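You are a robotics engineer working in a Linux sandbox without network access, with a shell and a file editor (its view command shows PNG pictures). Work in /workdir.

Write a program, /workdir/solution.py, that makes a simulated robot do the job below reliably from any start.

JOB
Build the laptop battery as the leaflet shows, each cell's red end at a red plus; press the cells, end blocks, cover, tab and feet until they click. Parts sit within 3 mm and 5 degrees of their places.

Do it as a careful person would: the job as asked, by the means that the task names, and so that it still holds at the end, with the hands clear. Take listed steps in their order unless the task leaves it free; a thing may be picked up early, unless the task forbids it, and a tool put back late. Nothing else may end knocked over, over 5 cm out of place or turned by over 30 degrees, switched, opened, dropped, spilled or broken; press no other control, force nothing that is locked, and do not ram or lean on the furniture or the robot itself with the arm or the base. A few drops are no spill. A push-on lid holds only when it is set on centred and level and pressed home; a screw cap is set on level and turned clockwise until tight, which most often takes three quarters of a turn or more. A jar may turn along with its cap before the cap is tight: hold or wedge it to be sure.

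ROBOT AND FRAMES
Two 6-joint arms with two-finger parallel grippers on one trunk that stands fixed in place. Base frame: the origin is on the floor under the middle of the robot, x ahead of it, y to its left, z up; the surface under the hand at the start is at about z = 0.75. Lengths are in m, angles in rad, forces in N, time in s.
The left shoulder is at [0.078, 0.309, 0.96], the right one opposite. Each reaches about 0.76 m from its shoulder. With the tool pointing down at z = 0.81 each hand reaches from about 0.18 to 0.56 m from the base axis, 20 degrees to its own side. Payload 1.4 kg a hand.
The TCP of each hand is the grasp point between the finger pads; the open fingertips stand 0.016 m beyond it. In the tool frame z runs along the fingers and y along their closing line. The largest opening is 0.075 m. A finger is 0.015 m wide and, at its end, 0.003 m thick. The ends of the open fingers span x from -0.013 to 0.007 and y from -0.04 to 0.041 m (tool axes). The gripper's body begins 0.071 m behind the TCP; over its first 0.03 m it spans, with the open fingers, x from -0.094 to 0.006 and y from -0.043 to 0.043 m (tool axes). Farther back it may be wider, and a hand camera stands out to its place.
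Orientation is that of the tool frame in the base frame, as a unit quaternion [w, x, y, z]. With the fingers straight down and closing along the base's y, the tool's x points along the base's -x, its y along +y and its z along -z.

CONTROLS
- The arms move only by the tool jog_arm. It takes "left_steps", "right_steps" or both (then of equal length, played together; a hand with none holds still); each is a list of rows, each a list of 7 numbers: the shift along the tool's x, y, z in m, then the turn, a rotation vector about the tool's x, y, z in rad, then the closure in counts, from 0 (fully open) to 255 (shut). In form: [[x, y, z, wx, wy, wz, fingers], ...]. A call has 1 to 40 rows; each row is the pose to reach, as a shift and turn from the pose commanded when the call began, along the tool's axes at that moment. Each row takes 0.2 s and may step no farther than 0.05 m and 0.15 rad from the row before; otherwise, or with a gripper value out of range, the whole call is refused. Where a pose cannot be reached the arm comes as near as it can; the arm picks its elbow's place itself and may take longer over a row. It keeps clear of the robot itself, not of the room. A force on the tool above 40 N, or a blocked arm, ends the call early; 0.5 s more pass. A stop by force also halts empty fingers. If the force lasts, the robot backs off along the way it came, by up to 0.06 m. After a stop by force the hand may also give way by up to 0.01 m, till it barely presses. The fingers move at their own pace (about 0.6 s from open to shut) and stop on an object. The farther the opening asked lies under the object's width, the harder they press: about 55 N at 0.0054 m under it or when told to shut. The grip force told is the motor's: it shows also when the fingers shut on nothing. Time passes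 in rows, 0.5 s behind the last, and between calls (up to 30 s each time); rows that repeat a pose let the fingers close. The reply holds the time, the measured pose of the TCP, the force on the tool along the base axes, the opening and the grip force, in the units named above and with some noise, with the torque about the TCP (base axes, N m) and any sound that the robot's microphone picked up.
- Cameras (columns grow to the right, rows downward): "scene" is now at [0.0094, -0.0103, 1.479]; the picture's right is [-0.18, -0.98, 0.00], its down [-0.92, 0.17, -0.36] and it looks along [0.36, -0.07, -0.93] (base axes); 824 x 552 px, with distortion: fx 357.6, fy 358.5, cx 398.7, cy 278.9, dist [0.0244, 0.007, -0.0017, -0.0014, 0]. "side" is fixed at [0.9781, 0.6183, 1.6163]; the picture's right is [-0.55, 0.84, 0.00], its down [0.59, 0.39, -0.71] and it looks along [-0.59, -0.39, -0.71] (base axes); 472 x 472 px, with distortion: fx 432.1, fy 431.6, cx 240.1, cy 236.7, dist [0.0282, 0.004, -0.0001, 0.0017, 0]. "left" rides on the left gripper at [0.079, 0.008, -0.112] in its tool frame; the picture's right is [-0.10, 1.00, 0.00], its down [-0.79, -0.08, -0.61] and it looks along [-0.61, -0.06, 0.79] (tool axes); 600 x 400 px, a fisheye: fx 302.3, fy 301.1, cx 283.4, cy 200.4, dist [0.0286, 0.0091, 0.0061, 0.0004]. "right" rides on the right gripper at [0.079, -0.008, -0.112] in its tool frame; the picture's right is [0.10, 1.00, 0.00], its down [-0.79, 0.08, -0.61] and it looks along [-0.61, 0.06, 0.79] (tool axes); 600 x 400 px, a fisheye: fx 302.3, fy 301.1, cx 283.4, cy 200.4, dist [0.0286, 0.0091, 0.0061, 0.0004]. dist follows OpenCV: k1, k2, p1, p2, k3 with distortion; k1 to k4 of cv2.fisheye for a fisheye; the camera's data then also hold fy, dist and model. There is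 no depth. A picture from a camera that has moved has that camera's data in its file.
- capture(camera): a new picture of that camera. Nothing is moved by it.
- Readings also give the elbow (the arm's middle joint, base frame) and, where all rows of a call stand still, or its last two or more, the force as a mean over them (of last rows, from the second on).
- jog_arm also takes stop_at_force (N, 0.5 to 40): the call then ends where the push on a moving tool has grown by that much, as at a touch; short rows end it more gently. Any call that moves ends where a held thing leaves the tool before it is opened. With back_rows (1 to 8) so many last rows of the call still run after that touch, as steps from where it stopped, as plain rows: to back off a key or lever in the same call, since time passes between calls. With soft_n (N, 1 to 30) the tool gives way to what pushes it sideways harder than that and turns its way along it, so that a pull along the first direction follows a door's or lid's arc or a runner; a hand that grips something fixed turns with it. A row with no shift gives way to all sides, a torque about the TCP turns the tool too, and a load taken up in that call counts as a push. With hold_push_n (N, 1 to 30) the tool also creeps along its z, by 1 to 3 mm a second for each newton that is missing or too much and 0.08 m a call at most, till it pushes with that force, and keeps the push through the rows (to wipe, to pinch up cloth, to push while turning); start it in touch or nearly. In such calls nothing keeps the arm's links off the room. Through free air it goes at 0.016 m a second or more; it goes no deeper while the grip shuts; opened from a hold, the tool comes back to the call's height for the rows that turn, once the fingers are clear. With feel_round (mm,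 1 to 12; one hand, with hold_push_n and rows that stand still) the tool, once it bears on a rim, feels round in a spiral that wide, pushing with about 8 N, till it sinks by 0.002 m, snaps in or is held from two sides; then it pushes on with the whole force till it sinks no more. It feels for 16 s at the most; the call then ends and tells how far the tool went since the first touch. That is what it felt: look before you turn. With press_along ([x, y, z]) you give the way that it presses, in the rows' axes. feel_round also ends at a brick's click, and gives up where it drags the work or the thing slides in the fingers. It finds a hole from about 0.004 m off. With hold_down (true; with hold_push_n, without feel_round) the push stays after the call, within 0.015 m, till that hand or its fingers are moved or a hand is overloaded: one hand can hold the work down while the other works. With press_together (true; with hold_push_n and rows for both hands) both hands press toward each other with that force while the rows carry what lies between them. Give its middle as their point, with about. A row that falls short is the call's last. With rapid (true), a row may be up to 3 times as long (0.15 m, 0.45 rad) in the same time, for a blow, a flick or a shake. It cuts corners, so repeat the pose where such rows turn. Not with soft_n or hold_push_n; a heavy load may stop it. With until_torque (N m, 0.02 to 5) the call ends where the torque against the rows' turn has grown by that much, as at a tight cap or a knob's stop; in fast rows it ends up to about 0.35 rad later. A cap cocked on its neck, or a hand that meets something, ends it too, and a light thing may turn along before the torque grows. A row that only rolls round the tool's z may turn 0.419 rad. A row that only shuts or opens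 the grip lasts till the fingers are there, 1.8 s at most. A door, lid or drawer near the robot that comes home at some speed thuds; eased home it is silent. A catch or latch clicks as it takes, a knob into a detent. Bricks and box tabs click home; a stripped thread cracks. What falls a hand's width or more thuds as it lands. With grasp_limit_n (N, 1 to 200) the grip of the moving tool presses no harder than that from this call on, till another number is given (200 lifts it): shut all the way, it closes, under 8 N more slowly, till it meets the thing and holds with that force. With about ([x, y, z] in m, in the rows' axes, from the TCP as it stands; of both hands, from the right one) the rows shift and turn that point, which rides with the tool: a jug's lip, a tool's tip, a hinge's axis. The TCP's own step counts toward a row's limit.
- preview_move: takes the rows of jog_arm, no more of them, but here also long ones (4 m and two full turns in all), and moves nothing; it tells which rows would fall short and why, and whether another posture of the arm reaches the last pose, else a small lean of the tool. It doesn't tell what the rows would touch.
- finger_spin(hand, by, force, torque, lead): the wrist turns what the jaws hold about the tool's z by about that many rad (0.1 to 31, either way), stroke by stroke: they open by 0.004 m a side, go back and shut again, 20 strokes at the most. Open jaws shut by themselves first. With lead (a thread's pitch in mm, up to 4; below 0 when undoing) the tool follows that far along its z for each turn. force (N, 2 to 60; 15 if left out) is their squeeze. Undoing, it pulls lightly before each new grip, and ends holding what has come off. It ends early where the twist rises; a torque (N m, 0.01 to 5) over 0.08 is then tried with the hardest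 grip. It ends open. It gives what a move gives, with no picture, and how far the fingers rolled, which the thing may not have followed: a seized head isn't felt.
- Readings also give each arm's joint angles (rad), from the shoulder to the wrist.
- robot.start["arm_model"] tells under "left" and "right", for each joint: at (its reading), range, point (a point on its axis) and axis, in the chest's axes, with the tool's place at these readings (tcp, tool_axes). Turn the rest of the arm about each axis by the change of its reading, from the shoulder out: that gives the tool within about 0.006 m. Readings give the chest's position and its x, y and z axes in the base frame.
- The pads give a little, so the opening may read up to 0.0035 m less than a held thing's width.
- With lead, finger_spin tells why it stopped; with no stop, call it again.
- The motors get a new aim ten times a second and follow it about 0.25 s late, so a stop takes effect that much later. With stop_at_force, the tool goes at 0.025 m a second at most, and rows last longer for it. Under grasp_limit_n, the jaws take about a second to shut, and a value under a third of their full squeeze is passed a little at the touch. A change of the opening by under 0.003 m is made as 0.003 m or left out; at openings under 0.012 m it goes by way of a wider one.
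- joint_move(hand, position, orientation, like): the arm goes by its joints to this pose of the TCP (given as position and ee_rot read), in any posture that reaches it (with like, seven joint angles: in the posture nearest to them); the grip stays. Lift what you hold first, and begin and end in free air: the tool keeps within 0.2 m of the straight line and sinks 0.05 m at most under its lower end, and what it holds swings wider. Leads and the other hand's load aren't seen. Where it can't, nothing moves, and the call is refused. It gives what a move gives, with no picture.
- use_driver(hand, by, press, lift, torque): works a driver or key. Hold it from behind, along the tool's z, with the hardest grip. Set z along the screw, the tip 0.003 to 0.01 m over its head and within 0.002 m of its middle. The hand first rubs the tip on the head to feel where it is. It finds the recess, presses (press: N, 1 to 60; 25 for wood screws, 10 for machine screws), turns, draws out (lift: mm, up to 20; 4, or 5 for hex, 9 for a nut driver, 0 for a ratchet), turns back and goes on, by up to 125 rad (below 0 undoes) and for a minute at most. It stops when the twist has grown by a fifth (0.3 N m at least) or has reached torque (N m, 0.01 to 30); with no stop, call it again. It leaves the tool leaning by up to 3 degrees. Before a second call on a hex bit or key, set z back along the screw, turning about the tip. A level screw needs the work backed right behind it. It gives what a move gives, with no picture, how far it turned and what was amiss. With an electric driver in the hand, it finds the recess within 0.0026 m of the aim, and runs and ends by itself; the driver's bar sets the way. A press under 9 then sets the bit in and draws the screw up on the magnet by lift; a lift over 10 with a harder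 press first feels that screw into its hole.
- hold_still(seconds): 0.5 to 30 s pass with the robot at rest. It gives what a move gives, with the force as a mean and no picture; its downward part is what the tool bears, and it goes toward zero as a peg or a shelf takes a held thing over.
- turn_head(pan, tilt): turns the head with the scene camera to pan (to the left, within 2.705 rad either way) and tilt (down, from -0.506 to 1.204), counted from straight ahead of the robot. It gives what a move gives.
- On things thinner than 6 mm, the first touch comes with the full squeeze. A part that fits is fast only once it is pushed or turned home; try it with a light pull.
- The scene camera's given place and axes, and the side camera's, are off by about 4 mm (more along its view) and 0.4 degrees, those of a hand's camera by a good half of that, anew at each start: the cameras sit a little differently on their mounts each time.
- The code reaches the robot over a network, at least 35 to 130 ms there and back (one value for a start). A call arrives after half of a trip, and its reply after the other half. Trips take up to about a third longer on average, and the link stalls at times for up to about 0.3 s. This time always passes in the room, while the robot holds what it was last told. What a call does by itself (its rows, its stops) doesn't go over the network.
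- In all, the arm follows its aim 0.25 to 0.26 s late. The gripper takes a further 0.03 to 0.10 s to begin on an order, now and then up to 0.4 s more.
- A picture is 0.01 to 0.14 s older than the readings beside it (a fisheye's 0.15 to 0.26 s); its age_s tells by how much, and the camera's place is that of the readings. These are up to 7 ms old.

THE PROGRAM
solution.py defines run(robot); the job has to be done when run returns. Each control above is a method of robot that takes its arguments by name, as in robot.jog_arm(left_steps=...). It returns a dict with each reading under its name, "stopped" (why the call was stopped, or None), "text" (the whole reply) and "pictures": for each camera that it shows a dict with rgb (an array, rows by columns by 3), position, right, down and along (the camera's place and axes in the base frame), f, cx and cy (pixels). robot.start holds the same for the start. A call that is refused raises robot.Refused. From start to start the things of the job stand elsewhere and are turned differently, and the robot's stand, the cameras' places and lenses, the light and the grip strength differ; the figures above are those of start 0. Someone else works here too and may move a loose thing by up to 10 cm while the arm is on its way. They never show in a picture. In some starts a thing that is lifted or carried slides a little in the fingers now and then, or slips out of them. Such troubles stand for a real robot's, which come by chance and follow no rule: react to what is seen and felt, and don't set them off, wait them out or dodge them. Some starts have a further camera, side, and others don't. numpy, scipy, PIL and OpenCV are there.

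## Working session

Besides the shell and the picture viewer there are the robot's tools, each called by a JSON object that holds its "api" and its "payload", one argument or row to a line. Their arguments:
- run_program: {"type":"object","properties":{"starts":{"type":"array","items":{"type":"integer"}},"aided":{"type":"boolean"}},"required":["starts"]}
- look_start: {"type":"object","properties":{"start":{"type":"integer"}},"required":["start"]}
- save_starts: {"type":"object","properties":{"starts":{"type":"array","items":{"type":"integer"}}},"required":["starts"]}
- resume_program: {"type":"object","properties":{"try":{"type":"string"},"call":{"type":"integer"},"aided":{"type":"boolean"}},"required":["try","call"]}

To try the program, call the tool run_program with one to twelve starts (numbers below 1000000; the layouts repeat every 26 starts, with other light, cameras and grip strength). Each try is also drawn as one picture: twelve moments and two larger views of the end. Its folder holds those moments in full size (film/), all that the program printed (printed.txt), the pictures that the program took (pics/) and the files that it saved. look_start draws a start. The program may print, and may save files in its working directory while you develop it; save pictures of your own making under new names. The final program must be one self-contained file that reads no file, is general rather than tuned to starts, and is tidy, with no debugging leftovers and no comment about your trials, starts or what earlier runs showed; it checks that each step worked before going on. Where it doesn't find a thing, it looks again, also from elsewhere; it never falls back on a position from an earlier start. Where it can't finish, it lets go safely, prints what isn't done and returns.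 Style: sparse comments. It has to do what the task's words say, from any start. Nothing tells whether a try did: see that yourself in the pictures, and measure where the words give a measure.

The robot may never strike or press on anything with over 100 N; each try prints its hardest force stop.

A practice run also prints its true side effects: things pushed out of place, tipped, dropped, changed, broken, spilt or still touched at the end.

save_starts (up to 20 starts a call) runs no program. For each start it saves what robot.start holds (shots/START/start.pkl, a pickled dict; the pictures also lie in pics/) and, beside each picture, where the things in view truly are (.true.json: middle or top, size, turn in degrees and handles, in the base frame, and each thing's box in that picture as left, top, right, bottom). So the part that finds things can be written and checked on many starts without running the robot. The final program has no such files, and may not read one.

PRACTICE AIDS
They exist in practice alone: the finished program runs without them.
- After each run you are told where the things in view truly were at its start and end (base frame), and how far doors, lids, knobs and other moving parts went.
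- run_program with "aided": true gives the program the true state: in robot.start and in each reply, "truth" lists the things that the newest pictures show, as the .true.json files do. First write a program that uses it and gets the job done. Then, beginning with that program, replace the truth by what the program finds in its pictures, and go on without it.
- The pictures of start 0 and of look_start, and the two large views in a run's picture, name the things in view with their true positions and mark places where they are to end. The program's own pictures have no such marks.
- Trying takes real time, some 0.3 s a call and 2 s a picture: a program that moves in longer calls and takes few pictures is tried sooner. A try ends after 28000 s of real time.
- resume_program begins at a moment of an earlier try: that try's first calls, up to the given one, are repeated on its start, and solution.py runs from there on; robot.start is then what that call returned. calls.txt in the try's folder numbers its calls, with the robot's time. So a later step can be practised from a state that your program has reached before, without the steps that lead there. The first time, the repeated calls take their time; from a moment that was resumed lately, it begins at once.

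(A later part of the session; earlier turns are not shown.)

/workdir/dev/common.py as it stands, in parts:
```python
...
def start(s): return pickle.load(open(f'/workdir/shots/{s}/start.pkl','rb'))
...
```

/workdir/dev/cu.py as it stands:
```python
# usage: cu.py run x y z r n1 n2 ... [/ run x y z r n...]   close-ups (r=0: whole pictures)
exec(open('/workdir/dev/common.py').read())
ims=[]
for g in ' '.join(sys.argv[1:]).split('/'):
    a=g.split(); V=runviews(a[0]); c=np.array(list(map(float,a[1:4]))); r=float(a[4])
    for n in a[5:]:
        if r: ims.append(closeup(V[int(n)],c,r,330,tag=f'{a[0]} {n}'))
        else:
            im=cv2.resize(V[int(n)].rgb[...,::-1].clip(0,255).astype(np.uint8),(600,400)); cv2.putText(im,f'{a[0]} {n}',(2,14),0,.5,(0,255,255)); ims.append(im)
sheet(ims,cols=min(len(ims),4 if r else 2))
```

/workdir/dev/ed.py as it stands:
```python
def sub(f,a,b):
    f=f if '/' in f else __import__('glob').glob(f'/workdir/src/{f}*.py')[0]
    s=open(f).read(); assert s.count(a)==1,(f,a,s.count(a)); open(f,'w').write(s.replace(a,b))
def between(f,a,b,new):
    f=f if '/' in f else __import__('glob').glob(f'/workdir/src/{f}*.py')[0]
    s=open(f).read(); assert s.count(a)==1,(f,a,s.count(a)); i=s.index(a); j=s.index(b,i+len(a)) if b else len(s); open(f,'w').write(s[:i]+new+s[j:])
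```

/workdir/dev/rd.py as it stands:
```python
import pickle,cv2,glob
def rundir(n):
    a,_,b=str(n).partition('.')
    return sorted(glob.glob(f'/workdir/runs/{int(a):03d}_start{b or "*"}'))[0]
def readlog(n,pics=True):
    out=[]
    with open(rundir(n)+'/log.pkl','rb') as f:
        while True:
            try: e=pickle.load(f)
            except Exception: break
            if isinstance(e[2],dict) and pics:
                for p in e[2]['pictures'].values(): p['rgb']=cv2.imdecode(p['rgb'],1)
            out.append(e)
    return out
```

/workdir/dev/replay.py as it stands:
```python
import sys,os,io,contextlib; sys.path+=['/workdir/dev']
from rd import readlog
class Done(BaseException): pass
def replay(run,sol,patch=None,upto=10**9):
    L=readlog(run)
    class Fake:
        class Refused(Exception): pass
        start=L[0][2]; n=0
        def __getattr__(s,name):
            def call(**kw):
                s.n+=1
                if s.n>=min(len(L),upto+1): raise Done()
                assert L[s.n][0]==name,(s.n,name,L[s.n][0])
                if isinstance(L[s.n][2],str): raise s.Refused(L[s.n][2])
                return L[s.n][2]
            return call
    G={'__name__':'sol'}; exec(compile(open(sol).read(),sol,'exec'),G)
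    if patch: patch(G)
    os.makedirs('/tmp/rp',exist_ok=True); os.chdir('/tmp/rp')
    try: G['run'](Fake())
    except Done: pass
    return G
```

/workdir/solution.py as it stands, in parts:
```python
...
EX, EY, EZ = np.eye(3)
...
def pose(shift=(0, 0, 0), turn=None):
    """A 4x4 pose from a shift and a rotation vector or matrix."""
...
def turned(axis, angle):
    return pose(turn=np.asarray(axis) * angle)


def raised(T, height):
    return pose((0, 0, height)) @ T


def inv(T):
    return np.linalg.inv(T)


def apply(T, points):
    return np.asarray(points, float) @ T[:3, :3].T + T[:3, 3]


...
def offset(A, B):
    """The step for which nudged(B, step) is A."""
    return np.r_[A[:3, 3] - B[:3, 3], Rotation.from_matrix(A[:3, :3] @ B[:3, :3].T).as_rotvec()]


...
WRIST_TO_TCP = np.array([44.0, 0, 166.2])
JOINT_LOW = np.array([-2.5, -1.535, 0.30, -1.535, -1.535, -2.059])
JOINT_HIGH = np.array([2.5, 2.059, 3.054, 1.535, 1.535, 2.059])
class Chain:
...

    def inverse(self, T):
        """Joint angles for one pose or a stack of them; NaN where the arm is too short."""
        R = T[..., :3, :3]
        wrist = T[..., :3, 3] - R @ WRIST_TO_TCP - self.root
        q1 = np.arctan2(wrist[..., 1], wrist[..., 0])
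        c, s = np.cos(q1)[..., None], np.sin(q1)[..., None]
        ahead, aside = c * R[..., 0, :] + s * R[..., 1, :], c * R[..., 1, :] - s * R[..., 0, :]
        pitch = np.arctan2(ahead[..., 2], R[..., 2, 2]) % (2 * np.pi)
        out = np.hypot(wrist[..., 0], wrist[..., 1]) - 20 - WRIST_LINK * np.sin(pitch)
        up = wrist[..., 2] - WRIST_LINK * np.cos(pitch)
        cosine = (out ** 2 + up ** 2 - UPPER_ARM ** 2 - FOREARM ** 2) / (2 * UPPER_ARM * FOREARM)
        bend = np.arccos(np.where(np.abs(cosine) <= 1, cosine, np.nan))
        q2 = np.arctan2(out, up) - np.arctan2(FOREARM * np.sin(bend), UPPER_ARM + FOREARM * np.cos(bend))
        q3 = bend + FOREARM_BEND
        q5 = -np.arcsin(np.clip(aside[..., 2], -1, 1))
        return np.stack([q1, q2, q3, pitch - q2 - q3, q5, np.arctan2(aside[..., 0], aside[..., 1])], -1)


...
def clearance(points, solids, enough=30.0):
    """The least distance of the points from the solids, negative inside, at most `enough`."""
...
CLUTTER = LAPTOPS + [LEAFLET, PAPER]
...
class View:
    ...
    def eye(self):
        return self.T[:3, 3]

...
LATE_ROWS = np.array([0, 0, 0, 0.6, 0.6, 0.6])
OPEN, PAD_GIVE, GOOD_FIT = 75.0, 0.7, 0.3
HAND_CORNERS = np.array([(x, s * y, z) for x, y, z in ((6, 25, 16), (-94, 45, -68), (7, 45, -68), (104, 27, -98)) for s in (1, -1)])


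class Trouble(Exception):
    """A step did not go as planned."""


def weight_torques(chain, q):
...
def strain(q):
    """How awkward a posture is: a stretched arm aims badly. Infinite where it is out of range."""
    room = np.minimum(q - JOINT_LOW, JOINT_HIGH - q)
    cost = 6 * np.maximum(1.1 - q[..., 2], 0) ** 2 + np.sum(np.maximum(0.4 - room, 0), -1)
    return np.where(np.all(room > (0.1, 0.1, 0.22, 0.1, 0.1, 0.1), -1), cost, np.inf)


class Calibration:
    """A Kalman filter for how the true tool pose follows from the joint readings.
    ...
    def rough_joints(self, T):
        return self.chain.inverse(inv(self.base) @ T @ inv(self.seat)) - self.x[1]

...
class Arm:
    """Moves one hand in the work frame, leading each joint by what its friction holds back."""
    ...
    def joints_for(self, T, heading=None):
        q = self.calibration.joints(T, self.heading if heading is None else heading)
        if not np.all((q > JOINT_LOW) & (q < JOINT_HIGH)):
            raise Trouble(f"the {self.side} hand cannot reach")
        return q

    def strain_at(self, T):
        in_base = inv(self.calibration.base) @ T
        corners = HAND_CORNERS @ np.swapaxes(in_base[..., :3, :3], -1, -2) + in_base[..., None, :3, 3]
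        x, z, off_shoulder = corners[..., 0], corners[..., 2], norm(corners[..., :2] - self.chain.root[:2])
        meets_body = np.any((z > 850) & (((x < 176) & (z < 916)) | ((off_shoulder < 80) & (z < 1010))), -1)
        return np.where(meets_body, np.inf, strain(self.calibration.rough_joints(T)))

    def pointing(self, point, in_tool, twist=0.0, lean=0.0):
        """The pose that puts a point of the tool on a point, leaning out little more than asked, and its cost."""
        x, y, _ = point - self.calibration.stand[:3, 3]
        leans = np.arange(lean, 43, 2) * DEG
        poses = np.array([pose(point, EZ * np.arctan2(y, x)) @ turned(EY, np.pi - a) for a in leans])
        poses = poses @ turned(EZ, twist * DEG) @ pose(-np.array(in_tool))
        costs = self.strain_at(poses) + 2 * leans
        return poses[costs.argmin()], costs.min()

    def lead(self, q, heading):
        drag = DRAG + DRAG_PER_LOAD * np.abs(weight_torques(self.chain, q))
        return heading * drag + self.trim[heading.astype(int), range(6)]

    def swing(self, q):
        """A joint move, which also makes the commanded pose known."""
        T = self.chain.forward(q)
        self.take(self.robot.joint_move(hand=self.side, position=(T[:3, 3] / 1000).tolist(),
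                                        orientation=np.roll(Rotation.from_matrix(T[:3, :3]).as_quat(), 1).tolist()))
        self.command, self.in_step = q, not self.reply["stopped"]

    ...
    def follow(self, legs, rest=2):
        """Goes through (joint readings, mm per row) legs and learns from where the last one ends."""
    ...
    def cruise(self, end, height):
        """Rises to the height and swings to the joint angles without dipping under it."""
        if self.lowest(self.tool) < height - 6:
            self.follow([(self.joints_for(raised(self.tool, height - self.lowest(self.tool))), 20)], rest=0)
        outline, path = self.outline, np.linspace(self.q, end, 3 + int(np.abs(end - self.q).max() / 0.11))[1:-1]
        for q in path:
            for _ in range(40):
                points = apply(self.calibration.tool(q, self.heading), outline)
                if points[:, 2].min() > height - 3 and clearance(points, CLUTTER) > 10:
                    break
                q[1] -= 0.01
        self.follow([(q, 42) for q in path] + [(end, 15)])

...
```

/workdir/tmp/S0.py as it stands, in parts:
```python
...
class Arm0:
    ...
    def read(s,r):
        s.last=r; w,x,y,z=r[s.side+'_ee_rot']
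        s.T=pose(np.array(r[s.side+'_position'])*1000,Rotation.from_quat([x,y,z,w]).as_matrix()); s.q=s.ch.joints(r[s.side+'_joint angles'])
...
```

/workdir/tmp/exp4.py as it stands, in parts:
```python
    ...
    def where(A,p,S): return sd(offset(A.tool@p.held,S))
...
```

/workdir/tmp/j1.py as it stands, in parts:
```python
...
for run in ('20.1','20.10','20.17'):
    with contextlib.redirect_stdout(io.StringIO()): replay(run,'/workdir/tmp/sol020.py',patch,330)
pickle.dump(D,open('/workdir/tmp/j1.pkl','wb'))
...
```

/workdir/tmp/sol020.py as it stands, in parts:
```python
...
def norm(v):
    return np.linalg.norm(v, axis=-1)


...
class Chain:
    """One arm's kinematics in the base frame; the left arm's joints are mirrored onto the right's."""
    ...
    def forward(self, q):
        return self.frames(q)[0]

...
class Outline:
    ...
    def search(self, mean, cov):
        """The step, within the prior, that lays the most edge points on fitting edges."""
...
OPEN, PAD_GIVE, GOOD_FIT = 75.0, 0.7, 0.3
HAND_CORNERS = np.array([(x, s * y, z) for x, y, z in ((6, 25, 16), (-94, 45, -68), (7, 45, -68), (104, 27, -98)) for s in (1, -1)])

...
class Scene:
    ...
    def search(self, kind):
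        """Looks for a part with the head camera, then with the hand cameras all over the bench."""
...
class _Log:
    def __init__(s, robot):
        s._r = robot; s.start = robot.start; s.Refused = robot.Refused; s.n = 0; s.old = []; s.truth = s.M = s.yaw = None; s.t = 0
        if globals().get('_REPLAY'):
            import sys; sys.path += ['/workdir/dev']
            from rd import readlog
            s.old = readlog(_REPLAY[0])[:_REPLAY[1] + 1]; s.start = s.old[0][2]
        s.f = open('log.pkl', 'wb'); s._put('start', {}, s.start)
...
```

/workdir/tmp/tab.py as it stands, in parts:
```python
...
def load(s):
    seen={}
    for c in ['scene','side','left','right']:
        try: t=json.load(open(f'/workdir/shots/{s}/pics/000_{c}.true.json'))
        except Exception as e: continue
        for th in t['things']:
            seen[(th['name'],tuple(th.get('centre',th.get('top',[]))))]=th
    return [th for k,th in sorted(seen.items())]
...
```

```bash
cd /workdir && for s in 7 10 17; do echo == $s; grep -v 'found [^g]\| look ' runs/020_start$s/dbg.txt | head -$((s==7?10:26)) | cut -c1-150; done; python3 -c "
from dev.rd import readlog
for r in ('20.7','20.17'):
  for i,e in enumerate(readlog(r,False)):
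    if isinstance(e[2],dict) and 'out of reach' in e[2].get('text',''): print(r,i,[l for l in e[2]['text'].splitlines() if 'reach' in l]); break
"
```

```text
== 7
4 head view 0.57 
4 found gauge [132.4 -157.9 -2.5 0.0 0.0 -98.3] 
17 polarity 6.73 -0.21 6 
17 ===== gauge 
19 measure gauge 1.09 True [132.2 -158.0 -2.5 0.0 0.0 82.4] TRUE [132.7 -156.9 -3.0] y82 t0
19 refine gauge 0.67/208 True [132.3 -158.1 -2.5 -0.3 0.0 82.4] TRUE [132.7 -156.9 -3.0] y82 t0
21 measure gauge 1.04 True [132.3 -158.2 -2.5 0.0 0.0 81.9] TRUE [132.7 -156.9 -3.0] y82 t0
21 refine gauge 0.71/177 True [132.2 -158.0 -2.5 -0.2 -0.2 82.0] TRUE [132.7 -156.9 -3.0] y82 t0
21 plan right 0.67 True take [131.5 -162.7 13.0 -179.7 32.2 -97.8] leave [-110.7 0.2 29.6 180.0 32.0 -0.0] 
22 TROUBLE the right arm stopped short: out of reach 
== 10
4 head view 0.59 
17 polarity 7.59 0.52 6 
17 ===== gauge 
19 head view 0.58 
19 found gauge [37.9 -111.8 7.5 0.0 0.0 -88.2] 
21 measure gauge 148.26 True [38.1 -111.4 7.5 0.0 0.0 -89.9] TRUE [255.5 1.7 7.0] y-138 t0
21 refine gauge 0.51/91 True [40.1 -113.5 7.5 179.6 0.4 -89.9] TRUE [255.5 1.7 7.0] y-138 t0
23 measure gauge 73.27 False [38.1 -111.3 7.5 0.0 0.0 -89.7] TRUE [255.5 1.7 7.0] y-138 t0
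23 found gauge [-38.4 -110.8 7.5 0.0 0.0 -87.4] 
23 TROUBLE the gauge is not where it was 
25 measure gauge 87.21 True [-39.8 -113.8 7.5 0.0 0.0 90.2] TRUE [255.5 1.7 7.0] y-138 t0
25 refine gauge 0.49/93 True [-39.7 -113.7 7.5 180.0 -0.1 90.0] TRUE [255.5 1.7 7.0] y-138 t0
27 measure gauge 74.90 True [-39.4 -110.9 7.5 0.0 0.0 90.2] TRUE [255.5 1.7 7.0] y-138 t0
27 refine gauge 0.50/90 True [-39.1 -110.9 7.5 180.0 0.0 90.1] TRUE [255.5 1.7 7.0] y-138 t0
27 plan right 41.02 False take [-39.1 -121.8 17.7 -180.0 50.0 -89.9] leave [190.3 -112.0 21.0 180.0 -40.0 180.0] 
30 refine gauge 0.64/81 True [-38.7 -116.3 6.7 179.9 -1.5 89.7] TRUE [255.5 1.7 7.0] y-138 t0
31 at take [-4.3 8.4 11.4 2.3 1.3 -0.9] 
32 at take again [-5.2 7.4 10.9 2.3 1.4 -0.7] 
33 width 0.00 30.00 
35 TROUBLE the grasp of the gauge failed 
38 measure gauge 116.26 True [-36.9 -111.1 10.0 90.0 -90.0 0.0] TRUE [255.5 1.7 7.0] y-138 t0
38 refine gauge 0.45/89 True [-37.1 -111.0 10.0 178.4 -90.0 91.5] TRUE [255.5 1.7 7.0] y-138 t0
40 measure gauge 89.06 True [-39.4 -113.4 7.5 0.0 0.0 89.8] TRUE [255.5 1.7 7.0] y-138 t0
40 refine gauge 0.48/91 True [-39.0 -113.0 7.5 180.0 0.1 90.0] TRUE [255.5 1.7 7.0] y-138 t0
40 plan right 41.09 False take [-39.0 -124.0 17.7 -180.0 49.9 -90.0] leave [190.3 -112.0 21.0 180.0 -40.0 180.0] 
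43 refine gauge 0.71/78 True [-38.8 -117.5 6.8 179.6 -1.9 90.0] TRUE [255.5 1.7 7.0] y-138 t0
== 17
4 head view 0.53 
4 found gauge [172.6 74.3 5.0 -164.1 -47.6 90.0] 
17 polarity 6.94 0.20 6 
17 ===== gauge 
19 measure gauge 0.49 True [174.8 77.6 2.2 -5.0 -25.5 -78.5] 
19 refine gauge 0.37/173 True [174.4 78.5 2.2 -4.8 -26.5 -77.1] 
21 measure gauge 0.50 True [174.3 79.3 1.9 -4.4 -23.4 -79.1] 
21 refine gauge 0.42/209 True [174.1 79.7 1.8 -3.3 -24.4 -79.3] 
21 plan right 4.36 False take [175.8 74.5 16.4 176.9 19.5 -81.7] leave [191.0 -112.0 18.5 180.0 44.0 0.0] 
24 refine gauge 0.27/182 True [174.3 79.3 1.6 -3.3 -25.0 -78.3] 
25 at take [1.9 -2.9 -4.4 -0.8 -0.1 -0.6] 
26 at take again [0.1 1.4 -0.2 0.1 0.2 0.2] 
27 width 29.40 30.00 
28 hold 0.32/98 [-0.4 0.1 0.2 0.1 3.1 -0.2] 29.40 
33 hold 0.55/126 0.56/125 [-0.1 -0.1 -0.1 0.1 0.6 -0.2] 29.40 
34 set down [1.4 -1.8 0.3 -0.0 -0.2 -0.1] 
40 measure gauge 1.26 True [180.1 -114.0 7.5 0.0 0.0 178.2] TRUE [180.3 -114.5 7.0] y178 t0
40 refine gauge 0.69/216 True [180.2 -114.1 7.4 0.0 0.0 178.2] TRUE [180.3 -114.5 7.0] y178 t0
40 plan left 1.01 True take [175.4 -114.0 23.0 -180.0 32.0 178.2] leave [-120.2 -0.0 29.6 -180.0 32.0 -180.0] 
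44 refine gauge 0.05/207 False [177.0 -113.3 7.2 -0.0 0.1 177.9] TRUE [164.1 -61.6 7.0] y178 t0
44 TROUBLE the gauge has been moved 
48 measure gauge -1.18 False [189.9 -166.3 0.0 126.1 -90.0 0.0] TRUE [164.1 -61.6 7.0] y178 t0
48 found gauge [41.5 -111.4 7.5 0.0 0.0 91.3] 
48 TROUBLE the gauge is not where it was 
50 measure gauge 161.43 True [38.0 -111.2 7.5 0.0 0.0 -89.8] TRUE [164.1 -61.6 7.0] y178 t0
50 refine gauge 0.51/89 True [40.3 -113.3 7.5 179.6 0.4 -89.9] TRUE [164.1 -61.6 7.0] y178 t0
20.7 22 ["right hand out of reach, approached as far as the arm can: row 15 (row 15: the arm would meet the robot's body; short by 0.001 m and 0.07 rad)"]
20.17 84 ["right hand out of reach, approached as far as the arm can: row 6 (row 6: the arm would meet the robot's body; short by 0.01 m and 0.0 rad)"]
```

```bash
cd /workdir && grep found runs/020_start10/dbg.txt | head -15; python3 dev/cu.py 20.10 220 -40 0 190 4 / 20.17 175 78 0 30 19 21 24; cat > tmp/b1.py <<'E'
import sys; sys.path+=['/workdir/dev']
from replay import *; import numpy as np,re
np.set_printoptions(suppress=True,precision=2,linewidth=200)
def patch(G):
    A=G['Arm']; f0=A.send
    def send(s,c,**k):
        try: f0(s,c,**k)
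        except G['Trouble']:
            t=[l for l in s.reply['text'].splitlines() if 'reach' in l][0]; r=int(re.search(r'\(row (\d+)',t)[1]); q=c[min(r-1,len(c)-1)]; T=s.chain.forward(q)
            print(G['_LOG'].n,t[55:],len(c),(q).round(2).tolist(),G['apply'](T,G['HAND_CORNERS']).round().astype(int).tolist(),file=sys.stderr); raise
    A.send=send
for run,n in (('20.7',30),('20.17',90)):
    with contextlib.redirect_stdout(io.StringIO()): replay(run,'/workdir/tmp/sol020.py',patch,n)
E
OMP_NUM_THREADS=1 python3 -W ignore tmp/b1.py
```

```text
4 found cover [0.3 -98.4 6.6 0.0 0.0 0.3] 
4 found cell [-181.9 -97.7 9.0 0.0 0.0 -179.1] 
4 found cell [-182.6 17.6 9.0 0.0 0.0 -0.2] 
4 found cell [-182.8 -40.7 9.0 0.0 0.0 0.3] 
4 found cell [-279.1 -40.2 9.0 0.0 0.0 178.9] 
4 found cell [-279.4 -98.7 9.0 0.0 0.0 -1.0] 
4 found cell [-295.6 47.6 9.0 0.0 0.0 -44.8] 
4 found tab [-11.2 -168.4 -5.0 0.0 0.0 -169.2] 
4 found foot [166.2 10.2 5.5 0.0 0.0 10.1] 
4 found foot [255.2 -0.5 5.5 0.0 0.0 -135.3] 
4 found cutout [50.9 -166.7 -1.0 0.0 0.0 -157.8] 
4 found block [348.9 -26.2 0.0 164.1 -90.0 0.0] 
4 found board [353.8 -129.0 -1.0 0.0 0.0 58.0] 
19 found gauge [37.9 -111.8 7.5 0.0 0.0 -88.2] 
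23 found gauge [-38.4 -110.8 7.5 0.0 0.0 -87.4] 22 an: row 15 (row 15: the arm would meet the robot's body; short by 0.001 m and 0.07 rad) 19 [0.71, -0.17, 2.74, 0.22, 0.42, 0.85] [[255, -164, 796], [244, -213, 795], [300, -155, 920], [281, -243, 918], [215, -136, 867], [196, -224, 866], [115, -133, 843], [104, -185, 842]]
29 an: row 16 (row 16: the arm would meet the robot's body; short by 0.001 m and 0.07 rad) 20 [0.71, -0.17, 2.74, 0.22, 0.42, 0.86] [[254, -164, 794], [243, -213, 794], [300, -156, 918], [280, -243, 917], [215, -136, 866], [196, -224, 865], [115, -132, 842], [103, -185, 841]]
84 an: row 6 (row 6: the arm would meet the robot's body; short by 0.01 m and 0.0 rad) 16 [1.25, 0.89, 2.08, -1.24, 1.4, 0.16] [[369, 77, 829], [361, 28, 829], [292, 109, 932], [278, 20, 931], [289, 110, 831], [275, 21, 830], [254, 98, 734], [246, 45, 734]]
```

View /workdir/tmp/o1.png

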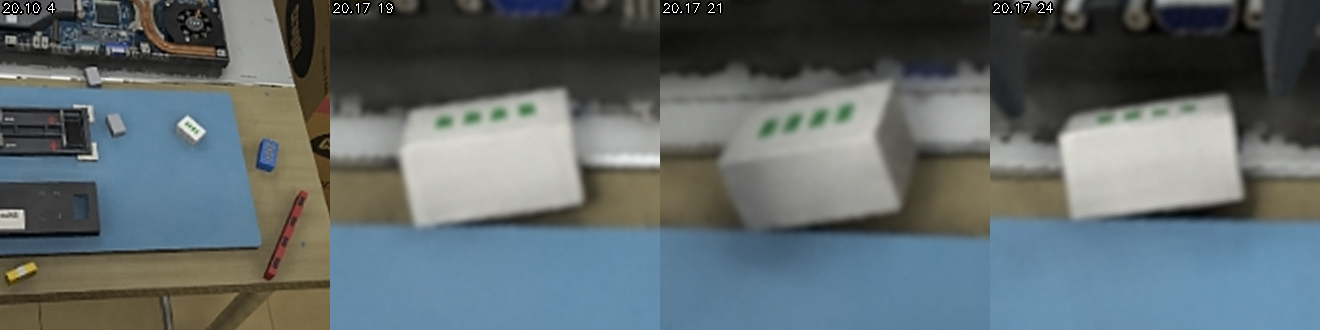

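```bash
cd /workdir && cat src/[1-6]*.py > solution.py && cat >> solution.py <<'E'

def run(robot):
    import pickle
    rng=np.random.default_rng(1); out=[]
    arms=[Arm(robot,'right'),Arm(robot,'left')]
    for A in arms: A.swing(A.parking)
    for A in arms:
      for home in ((330,-170,850),(330,-420,850)):
        A.swing(A.chain.inverse(pose((home[0],home[1]*A.chain.sign,home[2]))@turned(EY,np.pi)))
        back=inv(A.chain.forward(A.command))
        for k in range(110):
            while True:
                T=pose((rng.uniform(170,330),(home[1]+rng.uniform(-130,200 if home[1]>-200 else 130))*A.chain.sign,rng.uniform(765,850)),EZ*rng.uniform(-2.6,2.6))@turned(EY,np.pi-rng.uniform(-.8,.8))@turned(EX,rng.normal()*.15)
                q=A.chain.inverse(T)
                if np.isfinite(strain(q)) and apply(T,HAND_CORNERS)[:,0].min()<190: break
            Q=np.linspace(A.command,q,21)[1:]
            rows=[[*(offset(back@A.chain.forward(x),np.eye(4))/(1000,1000,1000,1,1,1)).tolist(),0] for x in Q]
            try: out.append((A.side,Q,robot.preview_move(**{A.side+'_steps':rows})['text']))
            except robot.Refused as e: out.append((A.side,Q,'REFUSED '+str(e)))
      A.swing(A.parking)
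    pickle.dump(out,open('probe.pkl','wb'))
E
```

```text
(no output)
```

{"api": "run_program", "payload": {
  "starts": [7],
  "aided": true
}}

```text
start 7: the program ran to its end; ended at 63 s after 448 calls; force stops 0; side effects: none; picture: runs/021_start7/film.png
truly, at the start (base frame, m): red protection board middle [0.419, -0.426, 0.759], turned 10.0 degrees; yellow thermal cutout middle [0.493, -0.105, 0.765], turned -157.0 degrees; green round cell middle [0.345, 0.212, 0.769], turned -95.0 degrees; green round cell middle [0.337, 0.116, 0.769], turned 85.0 degrees; green round cell middle [0.403, 0.207, 0.769], turned 85.0 degrees; green round cell middle [0.395, 0.112, 0.769], turned -95.0 degrees; green round cell middle [0.495, 0.187, 0.769], turned 81.0 degrees; green round cell middle [0.453, 0.107, 0.769], turned -95.0 degrees; blue contact block middle [0.292, -0.406, 0.757], turned 22.0 degrees; white charge gauge middle [0.252, -0.192, 0.757], turned -13.0 degrees; black battery cover middle [0.322, -0.065, 0.768], turned -95.0 degrees; orange release tab middle [0.275, -0.274, 0.765], turned -66.0 degrees; grey battery foot middle [0.266, -0.347, 0.765], turned 95.0 degrees; grey battery foot middle [0.494, -0.158, 0.755], turned 12.0 degrees; battery mat board middle [0.38, -0.07, 0.758], turned -95.0 degrees; grey battery shell middle [0.42, -0.073, 0.768], turned -95.0 degrees
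truly, at the end (base frame, m): red protection board middle [0.419, -0.426, 0.759], turned 10.0 degrees; yellow thermal cutout middle [0.493, -0.105, 0.765], turned -157.0 degrees; green round cell middle [0.345, 0.212, 0.769], turned -95.0 degrees; green round cell middle [0.337, 0.116, 0.769], turned 85.0 degrees; green round cell middle [0.403, 0.207, 0.769], turned 85.0 degrees; green round cell middle [0.395, 0.112, 0.769], turned -95.0 degrees; green round cell middle [0.495, 0.187, 0.769], turned 81.0 degrees; green round cell middle [0.453, 0.107, 0.769], turned -95.0 degrees; blue contact block middle [0.292, -0.406, 0.757], turned 22.0 degrees; white charge gauge middle [0.252, -0.192, 0.757], turned -13.0 degrees; black battery cover middle [0.322, -0.065, 0.768], turned -95.0 degrees; orange release tab middle [0.275, -0.274, 0.765], turned -66.0 degrees; grey battery foot middle [0.266, -0.347, 0.765], turned 95.0 degrees; grey battery foot middle [0.494, -0.158, 0.755], turned 12.0 degrees; battery leaflet middle [0.468, 0.51, 0.883], turned -75.0 degrees; copper heat sink middle [0.566, -0.319, 0.766], turned -97.0 degrees
truly, parts that move: fan wheel turns from 0 (shut) to 360 (open) degrees: -0 at the start, -0 to -0 on the way, -0 at the end; power button slides from 0 (shut) to 1 (open) mm: -0 at the start, -0 to -0 on the way, -0 at the end; num key slides from 0 (shut) to 2 (open) mm: -0 at the start, -0 to -0 on the way, -0 at the end; top key slides from 0 (shut) to 2 (open) mm: -0 at the start, -0 to -0 on the way, -0 at the end
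```

```bash
cd /workdir && python3 -c "
import pickle,re,collections
D=pickle.load(open('runs/021_start7/probe.pkl','rb'))
print(collections.Counter(re.sub(r'[\d.,-]+','',t)[:60] for _,_,t in D).most_common(6))
for t in [t for _,_,t in D if 'body' in t][:2]: print(t[:700])
"
```

```text
[('every row is in reach', 270), ('right hand would fall short: row  (row : the arm would meet ', 22), ('left hand would fall short: row    (row : the arm would meet', 21), ('right hand would fall short: row   (row : the arm would meet', 20), ('right hand would fall short: row    (row : the arm would mee', 19), ('left hand would fall short: row     (row : the arm would mee', 14)]
right hand would fall short: row 18, 19, 20 (row 18: the arm would meet the robot's body; short by 0.008 m and 0.07 rad; no clear posture reaches the last pose from here)
right hand would fall short: row 20 (row 20: the arm would meet the robot's body; short by 0.005 m and 0.035 rad; no clear posture reaches the last pose from here)
```

```bash
cd /workdir && cat > tmp/b2.py <<'E'
exec(open('/workdir/dev/common.py').read())
import re,collections
D=pickle.load(open('runs/021_start7/probe.pkl','rb'))
X=[];Y=[];QQ=[]
print(collections.Counter((re.search(r'\(row \d+: ([^;)]*)',t) or [0,t[:30]])[1] for _,_,t in D))
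ch=Chain('right'); cl=Chain('left')
for side,Q,t in D:
    m=re.search(r'\(row (\d+)',t); r=int(m[1])-1 if m else 20
    c=ch if side=='right' else cl
    for i in range(max(r-3,0),min(r+1,20)):
        X.append(c.forward(Q[i])); Y.append(i==r); QQ.append(Q[i])
X=np.array(X);Y=np.array(Y);QQ=np.array(QQ); print(len(Y),Y.sum())
pickle.dump((X,Y,QQ),open('tmp/b2.pkl','wb'))
im=np.full((560,1500,3),255,np.uint8)
for k,p in enumerate(((81,0,-120),(-44,0,-85),(-44,0,-166))):
    P=X[:,:3,:3]@np.array(p)+X[:,:3,3]
    for (x,y,z),b in zip(P,Y):
        if 0<x<270: cv2.circle(im,(int(500*k+1.8*x),int((1040-z)*1.8)),2+int(b),(0,0,255) if b else (0,160,0),-1)
    for x in range(0,271,50): cv2.putText(im,str(x),(int(500*k+1.8*x),555),0,.4,0); cv2.line(im,(int(500*k+1.8*x),0),(int(500*k+1.8*x),540),(200,200,200))
    for z in range(750,1040,50): cv2.putText(im,str(z),(500*k,int((1040-z)*1.8)),0,.4,0)
cv2.imwrite('tmp/o1.png',im)
E
OMP_NUM_THREADS=1 python3 tmp/b2.py
```

```text
Counter({'every row is in reach': 270, "the arm would meet the robot's body": 170})
1490 170
```

View /workdir/tmp/o1.png

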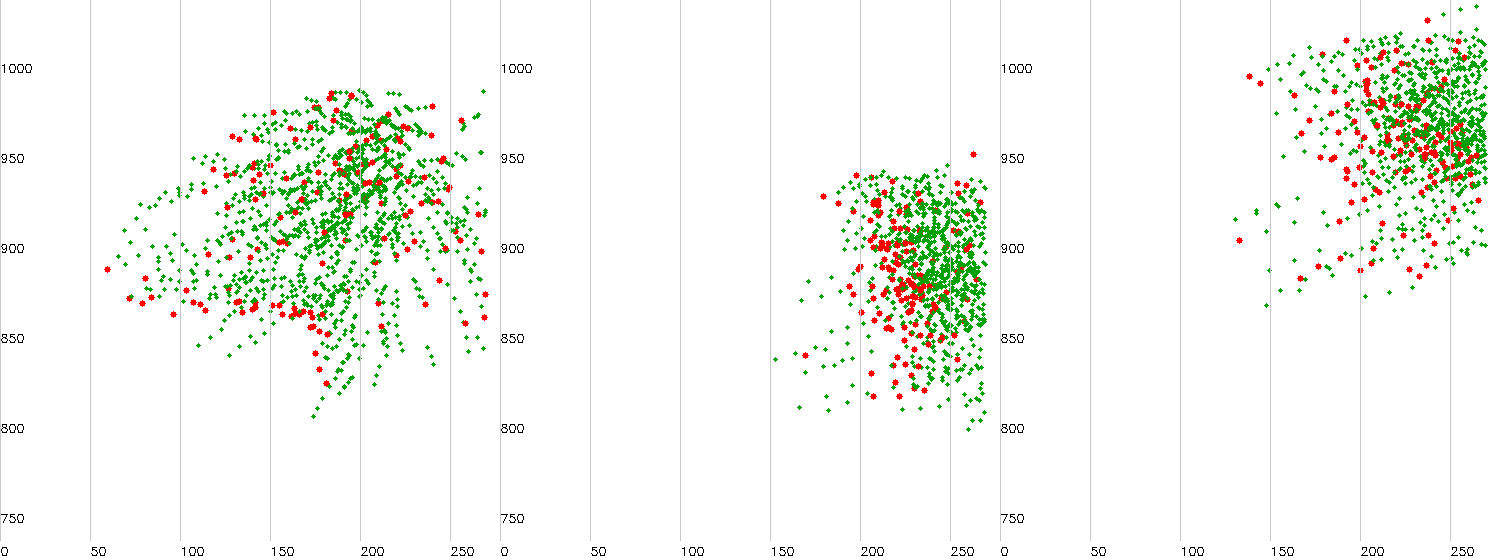

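```bash
cd /workdir && cat > tmp/b3.py <<'E'
exec(open('/workdir/dev/common.py').read())
X,Y,QQ=pickle.load(open('tmp/b2.pkl','rb'))
side=np.array([1 if norm(Chain('right').forward(q)[:3,3]-x[:3,3])<1 else -1 for x,q in zip(X,QQ)])
def P(p):
    a=X[:,:3,:3]@np.array(p,float)+X[:,:3,3]; a[:,1]*=side; return a
cam=P((81,0,-120)); w=P((-44,0,-166))
im=np.full((500,1500,3),255,np.uint8)
def plot(k,a,b,ra,rb,name):
    for u,v,y in sorted(zip(a,b,Y),key=lambda e:e[2]):
        if ra[0]<u<ra[1]: cv2.circle(im,(int(500*k+480*(u-ra[0])/(ra[1]-ra[0])),int(490-480*(v-rb[0])/(rb[1]-rb[0]))),2+int(y),(0,0,255) if y else (0,160,0),-1)
    cv2.putText(im,f'{name} {ra} {rb}',(500*k,12),0,.45,0)
plot(0,cam[:,0],cam[:,1],(40,400),(-650,100),'cam x,y')
plot(1,np.hypot(cam[:,0]-60,cam[:,1]+300),cam[:,2],(50,400),(780,1020),'cam r,z')
plot(2,QQ[:,2],QQ[:,3],(1.5,3.1),(-1.6,1.6),'q3,q4')
cv2.imwrite('tmp/o1.png',im)
E
OMP_NUM_THREADS=1 python3 tmp/b3.py
```

```text
(no output)
```

View /workdir/tmp/o1.png

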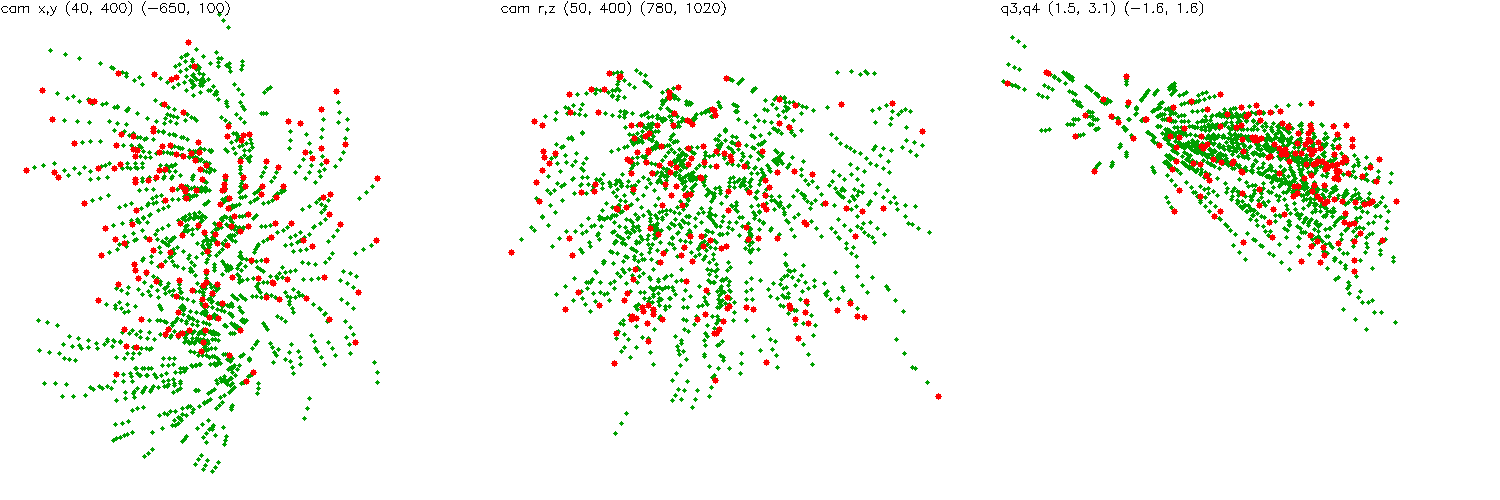

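```bash
cd /workdir && cat > tmp/b4.py <<'E'
exec(open('/workdir/dev/common.py').read())
from scipy.optimize import minimize
X,Y,QQ=pickle.load(open('tmp/b2.pkl','rb'))
def P(p): return X[:,:3,:3]@np.array(p,float)+X[:,:3,3]
def sd(a,X0,z0,z1,Y0):
    d=np.stack([a[:,0]-X0,np.maximum(z0-a[:,2],a[:,2]-z1),np.abs(a[:,1])-Y0],1); return norm(np.maximum(d,0))+np.minimum(d.max(1),0)
G=list(itertools.product(range(-120,131,25),range(-100,101,25),range(-240,31,25)))
PP=[P(g) for g in G]
left=Y.copy()
for it in range(7):
    best=(0,)
    shapes=[('box',z0,z1,Y0) for z1 in (800,820,840,860,880,900) for z0 in (z1-25,500) for Y0 in (380,420,470)]+[('cyl',z0,z1,0) for z0,z1 in ((800,900),(880,960),(930,1000))]
    for sh in shapes:
        for g,a in zip(G,PP):
            if sh[0]=='box': d=sd(a,156,*sh[1:])
            else: d=np.hypot(np.hypot(a[:,0]-60,np.abs(a[:,1])-300),np.maximum(np.maximum(sh[1]-a[:,2],a[:,2]-sh[2]),0))
            r=np.sort(d[~Y])[12]; n=(left&(d<r)).sum()
            if n>best[0]: best=(n,sh,g,r,d<r)
    print(best[:4]); left&=~best[4]
print(left.sum())
E
OMP_NUM_THREADS=1 python3 tmp/b4.py
```

```text
(np.int64(58), ('box', 815, 840, 420), (-45, 0, -65), np.float64(75.09890076301318))
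(np.int64(28), ('box', 815, 840, 420), (80, 0, -115), np.float64(30.63233943497096))
(np.int64(25), ('box', 500, 880, 470), (30, -75, -15), np.float64(-21.78016594794525))
(np.int64(21), ('box', 500, 880, 420), (5, 50, -40), np.float64(11.200364620511323))
(np.int64(8), ('box', 795, 820, 420), (-95, 0, -40), np.float64(65.88206444286601))
(np.int64(7), ('box', 775, 800, 380), (-20, 0, 10), np.float64(49.948478469107016))
(np.int64(6), ('box', 795, 820, 470), (-20, 25, -40), np.float64(51.968941401666264))
17
```

```bash
cd /workdir && cat > tmp/b5.py <<'E'
exec(open('/workdir/dev/common.py').read())
from scipy.optimize import minimize
X,Y,QQ=pickle.load(open('tmp/b2.pkl','rb'))
def P(p): return X[:,:3,:3]@np.array(p,float)+X[:,:3,3]
def sd(a,X0,z0,z1,Y0):
    d=np.stack([a[:,0]-X0,np.maximum(z0-a[:,2],a[:,2]-z1),np.abs(a[:,1])-Y0],1); return norm(np.maximum(d,0))+np.minimum(d.max(1),0)
def model(p):
    out=[]
    for cx,cz,r in p[6:].reshape(-1,3):
        a=P((cx,0,cz)); out+=[sd(a,*p[:4])-r,np.hypot(np.maximum(np.hypot(a[:,0]-60,np.abs(a[:,1])-300)-p[4],0),np.maximum(a[:,2]-p[5],0))-r]
    return np.array(out)
def loss(p,s):
    d=-s*np.log(np.exp(-model(p)/s).sum(0)); return np.sum(np.logaddexp(0,np.where(Y,d,-d)/s)*np.where(Y,3,1))+.001*np.sum((p-p0)**2)
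p=p0=np.array([169,800,840,440,45,980, -44,-110,55,-44,-60,60,-30,-10,50,80,-115,30,-44,-180,45.])
for s in (5,2.5,1.5): p=minimize(loss,p,(s,)).x
print(p.round()); M=model(p); d=M.min(0); print(np.percentile(d[Y],[0,50,80,90,95,100]),np.percentile(d[~Y],[0,1,2,5,10,20])); print(np.bincount(M[:,Y].argmin(0)))
for i in np.flatnonzero(Y&(d>10)): print(d[i].round(),X[i,:3,3].round(),P((80,0,-115))[i].round(),QQ[i])
E
OMP_NUM_THREADS=1 python3 tmp/b5.py
```

```text
[ 153.  821.  842.  423.   51.  980.  -42. -109.   52.  -41.  -62.   82.  -24.  -16.   63.   88. -117.   26.  -44. -180.   45.]
[-25.07  -4.66  -0.77   1.69   2.86   8.96] [-16.18  -8.09  -5.28  -1.33   1.78   7.23]
[ 0  0 92  0 41  0 29  8]
```

```bash
cd /workdir && python3 dev/cu.py 20.1 -69 0 15 75 219 224 230 236; sed -n 176,215p runs/020_start1/dbg.txt | grep -v ' look \|hold' | cut -c1-140 | tail -12; python3 -c "
from dev.rd import readlog
L=readlog('20.1',False)
for i in [*range(157,163),*range(177,181),*range(186,193),214,216,217,218]: 
  r=L[i][2]; print(i,L[i][0],r.get('left_ft_force'),r.get('left_grip_width'),r.get('stopped'),[l for l in r['text'].splitlines() if 'heard' in l])
"
```

```text
241 TROUBLE the cell 4 does not go in 
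245 set down [0.5 -1.8 6.2 -0.2 -0.1 -0.1] 
251 measure cell 0.85 True [-70.0 -20.5 25.0 -71.0 -8.1 -0.9] TRUE [-69.3 -19.6 23.0] y0 t5
251 refine cell 0.45/164 True [-70.2 -20.6 25.0 -71.0 -5.3 -0.2] TRUE [-69.3 -19.6 23.0] y0 t5
253 measure cell 0.86 True [-69.1 -20.2 23.2 -67.5 -6.9 -0.7] TRUE [-69.3 -19.6 23.0] y0 t5
253 refine cell 0.41/159 True [-68.8 -19.9 23.1 -67.0 -7.5 -1.3] TRUE [-69.3 -19.6 23.0] y0 t5
253 plan left 9.14 False take [-69.5 -19.8 39.1 -177.3 1.9 -102.2] leave [-182.3 -50.5 21.0 180.0 43.3 -90.0] 
256 refine cell 0.56/173 True [-69.3 -20.0 23.2 -67.1 -7.2 -1.5] TRUE [-69.3 -19.6 23.0] y0 t5
257 at take [-0.5 -2.3 4.3 -0.4 0.4 -0.1] 
258 at take again [-0.4 -2.3 3.6 -0.5 0.4 0.1] 
259 width 65.00 65.00 
262 TROUBLE the left arm stopped short: stopped in row 9 (left hand): the held thing left the tool; the commanded pose is now the measured o
157 jog_arm [2.6, -1.1, 6.7] 0.0059 None []
158 jog_arm [-2.9, 2.3, 3.9] 0.0063 None []
159 jog_arm [-7.2, 6.5, 2.5] 0.0063 None []
160 jog_arm [-8.6, 8.4, 3.2] 0.0063 None []
161 jog_arm [-4.1, 3.4, 3.2] 0.0059 stopped in row 10 (left hand): the force on the tool passed its limit at 47 N (the readings are from after the stop); the commanded pose is now the measured one ['heard: snap']
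162 jog_arm [-6.2, 5.9, -1.3] 0.0063 None []
177 jog_arm [8.9, -7.2, -1.8] 0.0168 None []
178 jog_arm [-7.1, 6.2, 2.4] 0.0168 None []
179 jog_arm [3.5, -1.7, 0.5] 0.0168 None []
180 jog_arm [4.7, -2.8, 0.7] 0.0271 None []
186 jog_arm [-3.1, 0.8, 6.0] 0.0069 None []
187 jog_arm [1.5, -0.5, 5.2] 0.0069 None []
188 jog_arm [-6.9, 3.8, 4.5] 0.0069 None []
189 jog_arm [0.5, -0.2, 7.2] 0.0069 None []
190 jog_arm [-3.5, 1.9, 5.7] 0.0069 stopped in row 7 (left hand): the force on the tool passed its limit at 43 N (the readings are from after the stop); the commanded pose is now the measured one []
191 jog_arm [-2.7, 2.4, -2.3] 0.0069 None []
192 joint_move [-3.1, 1.1, -0.8] 0.0069 None []
214 jog_arm [-5.3, 5.0, 0.5] 0.0178 None []
216 jog_arm [1.1, 0.0, -3.5] 0.0172 None []
217 jog_arm [1.3, 0.8, -4.4] 0.0172 None []
218 jog_arm [-7.5, 7.5, 0.2] 0.0172 None []
```

View /workdir/tmp/o1.png

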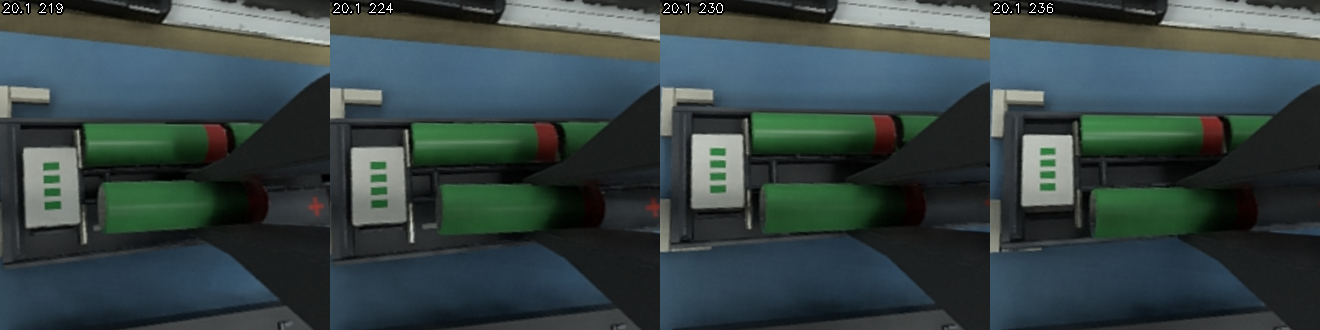

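```bash
cd /workdir
python3 - <<'E'
import sys; sys.path+=['/workdir/dev']
from ed import *
sub('20','''JOINT_LOW =''','''HAND_BALLS, BALL_RADII = np.array([(-41, 0, -62), (-24, 0, -16), (88, 0, -117)]), np.array([82, 63, 26])
JOINT_LOW =''')
sub('20','''    def inverse(self''','''    def room(self, T):
        """How far the hand stays from the robot's platform and shoulder, for one pose or a stack of them."""
        x, y, z = np.moveaxis(HAND_BALLS @ np.swapaxes(T[..., :3, :3], -1, -2) + T[..., None, :3, 3], -1, 0)
        platform = np.stack([x - 153, np.abs(y) - 423, z - 842], -1)
        shoulder = np.stack([np.hypot(x - self.root[0], y - self.root[1]) - 51, z - 980], -1)
        return np.min(np.minimum(norm(np.maximum(platform, 0)), norm(np.maximum(shoulder, 0))) - BALL_RADII, -1)

    def inverse(self''')
between('60','HAND_CORNERS = ','\n\n\nclass Trouble','')
sub('60','0.3\n\n\n\nclass','0.3\n\n\nclass')
between('60','''        in_base = inv''','''    def pointing''','''        room = self.chain.room(inv(self.calibration.base) @ T)
        return np.where(room > 12, strain(self.calibration.rough_joints(T)) + np.maximum(25 - room, 0) / 8, np.inf)

''')
sub('60','''                if points[:, 2].min() > height - 3 and clearance(points, CLUTTER) > 10:''','''                if points[:, 2].min() > height - 3 and min(clearance(points, CLUTTER), self.chain.room(self.chain.forward(q))) > 14:''')
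E
cat src/[1-6]*.py > solution.py && cat >> solution.py <<'E'

def run(robot):
    import pickle
    rng=np.random.default_rng(int(robot.start['pictures']['left']['cx']*100)); out=[]
    arms=[Arm(robot,'right'),Arm(robot,'left')]
    for A in arms: A.swing(A.parking); A.calibration=Calibration(A.chain,pose((0,0,760)))
    A=arms[0]
    for k in range(48):
        while True:
            T,c=A.pointing(np.array([rng.uniform(330,600),rng.uniform(-350,0),90]),(0,0,0),rng.uniform(-80,80),rng.uniform(0,20))
            if c<2.5: break
        A.follow([(A.joints_for(raised(T,45)),40)],rest=0); A.follow([(A.joints_for(raised(T,24)),12)],rest=0)
        q0=A.q; e=A.joints_for(T); h=np.where(np.abs(e-q0)>.0015,np.sign(e-q0),A.heading); A.heading=h
        prof=[np.arange(1,11)/10,np.arange(1,6)/5,np.arange(1,4)/3,np.array([.5,1]),np.array([1.]),np.array([.6,.9,1])][k%6]
        d=np.diff(np.r_[0,prof]); d[-1]=0
        A.send([q0+(e-q0)*(p+LATE_ROWS*dd)+A.lead(e,h) for p,dd in zip(prof,d)]+[e+A.lead(e,h)]*2)
        out.append((k%6,e,e-q0,A.q-e,A.command-A.q,offset(A.tool,T)))
    pickle.dump(out,open('probe.pkl','wb'))
E
```

```text
(no output)
```

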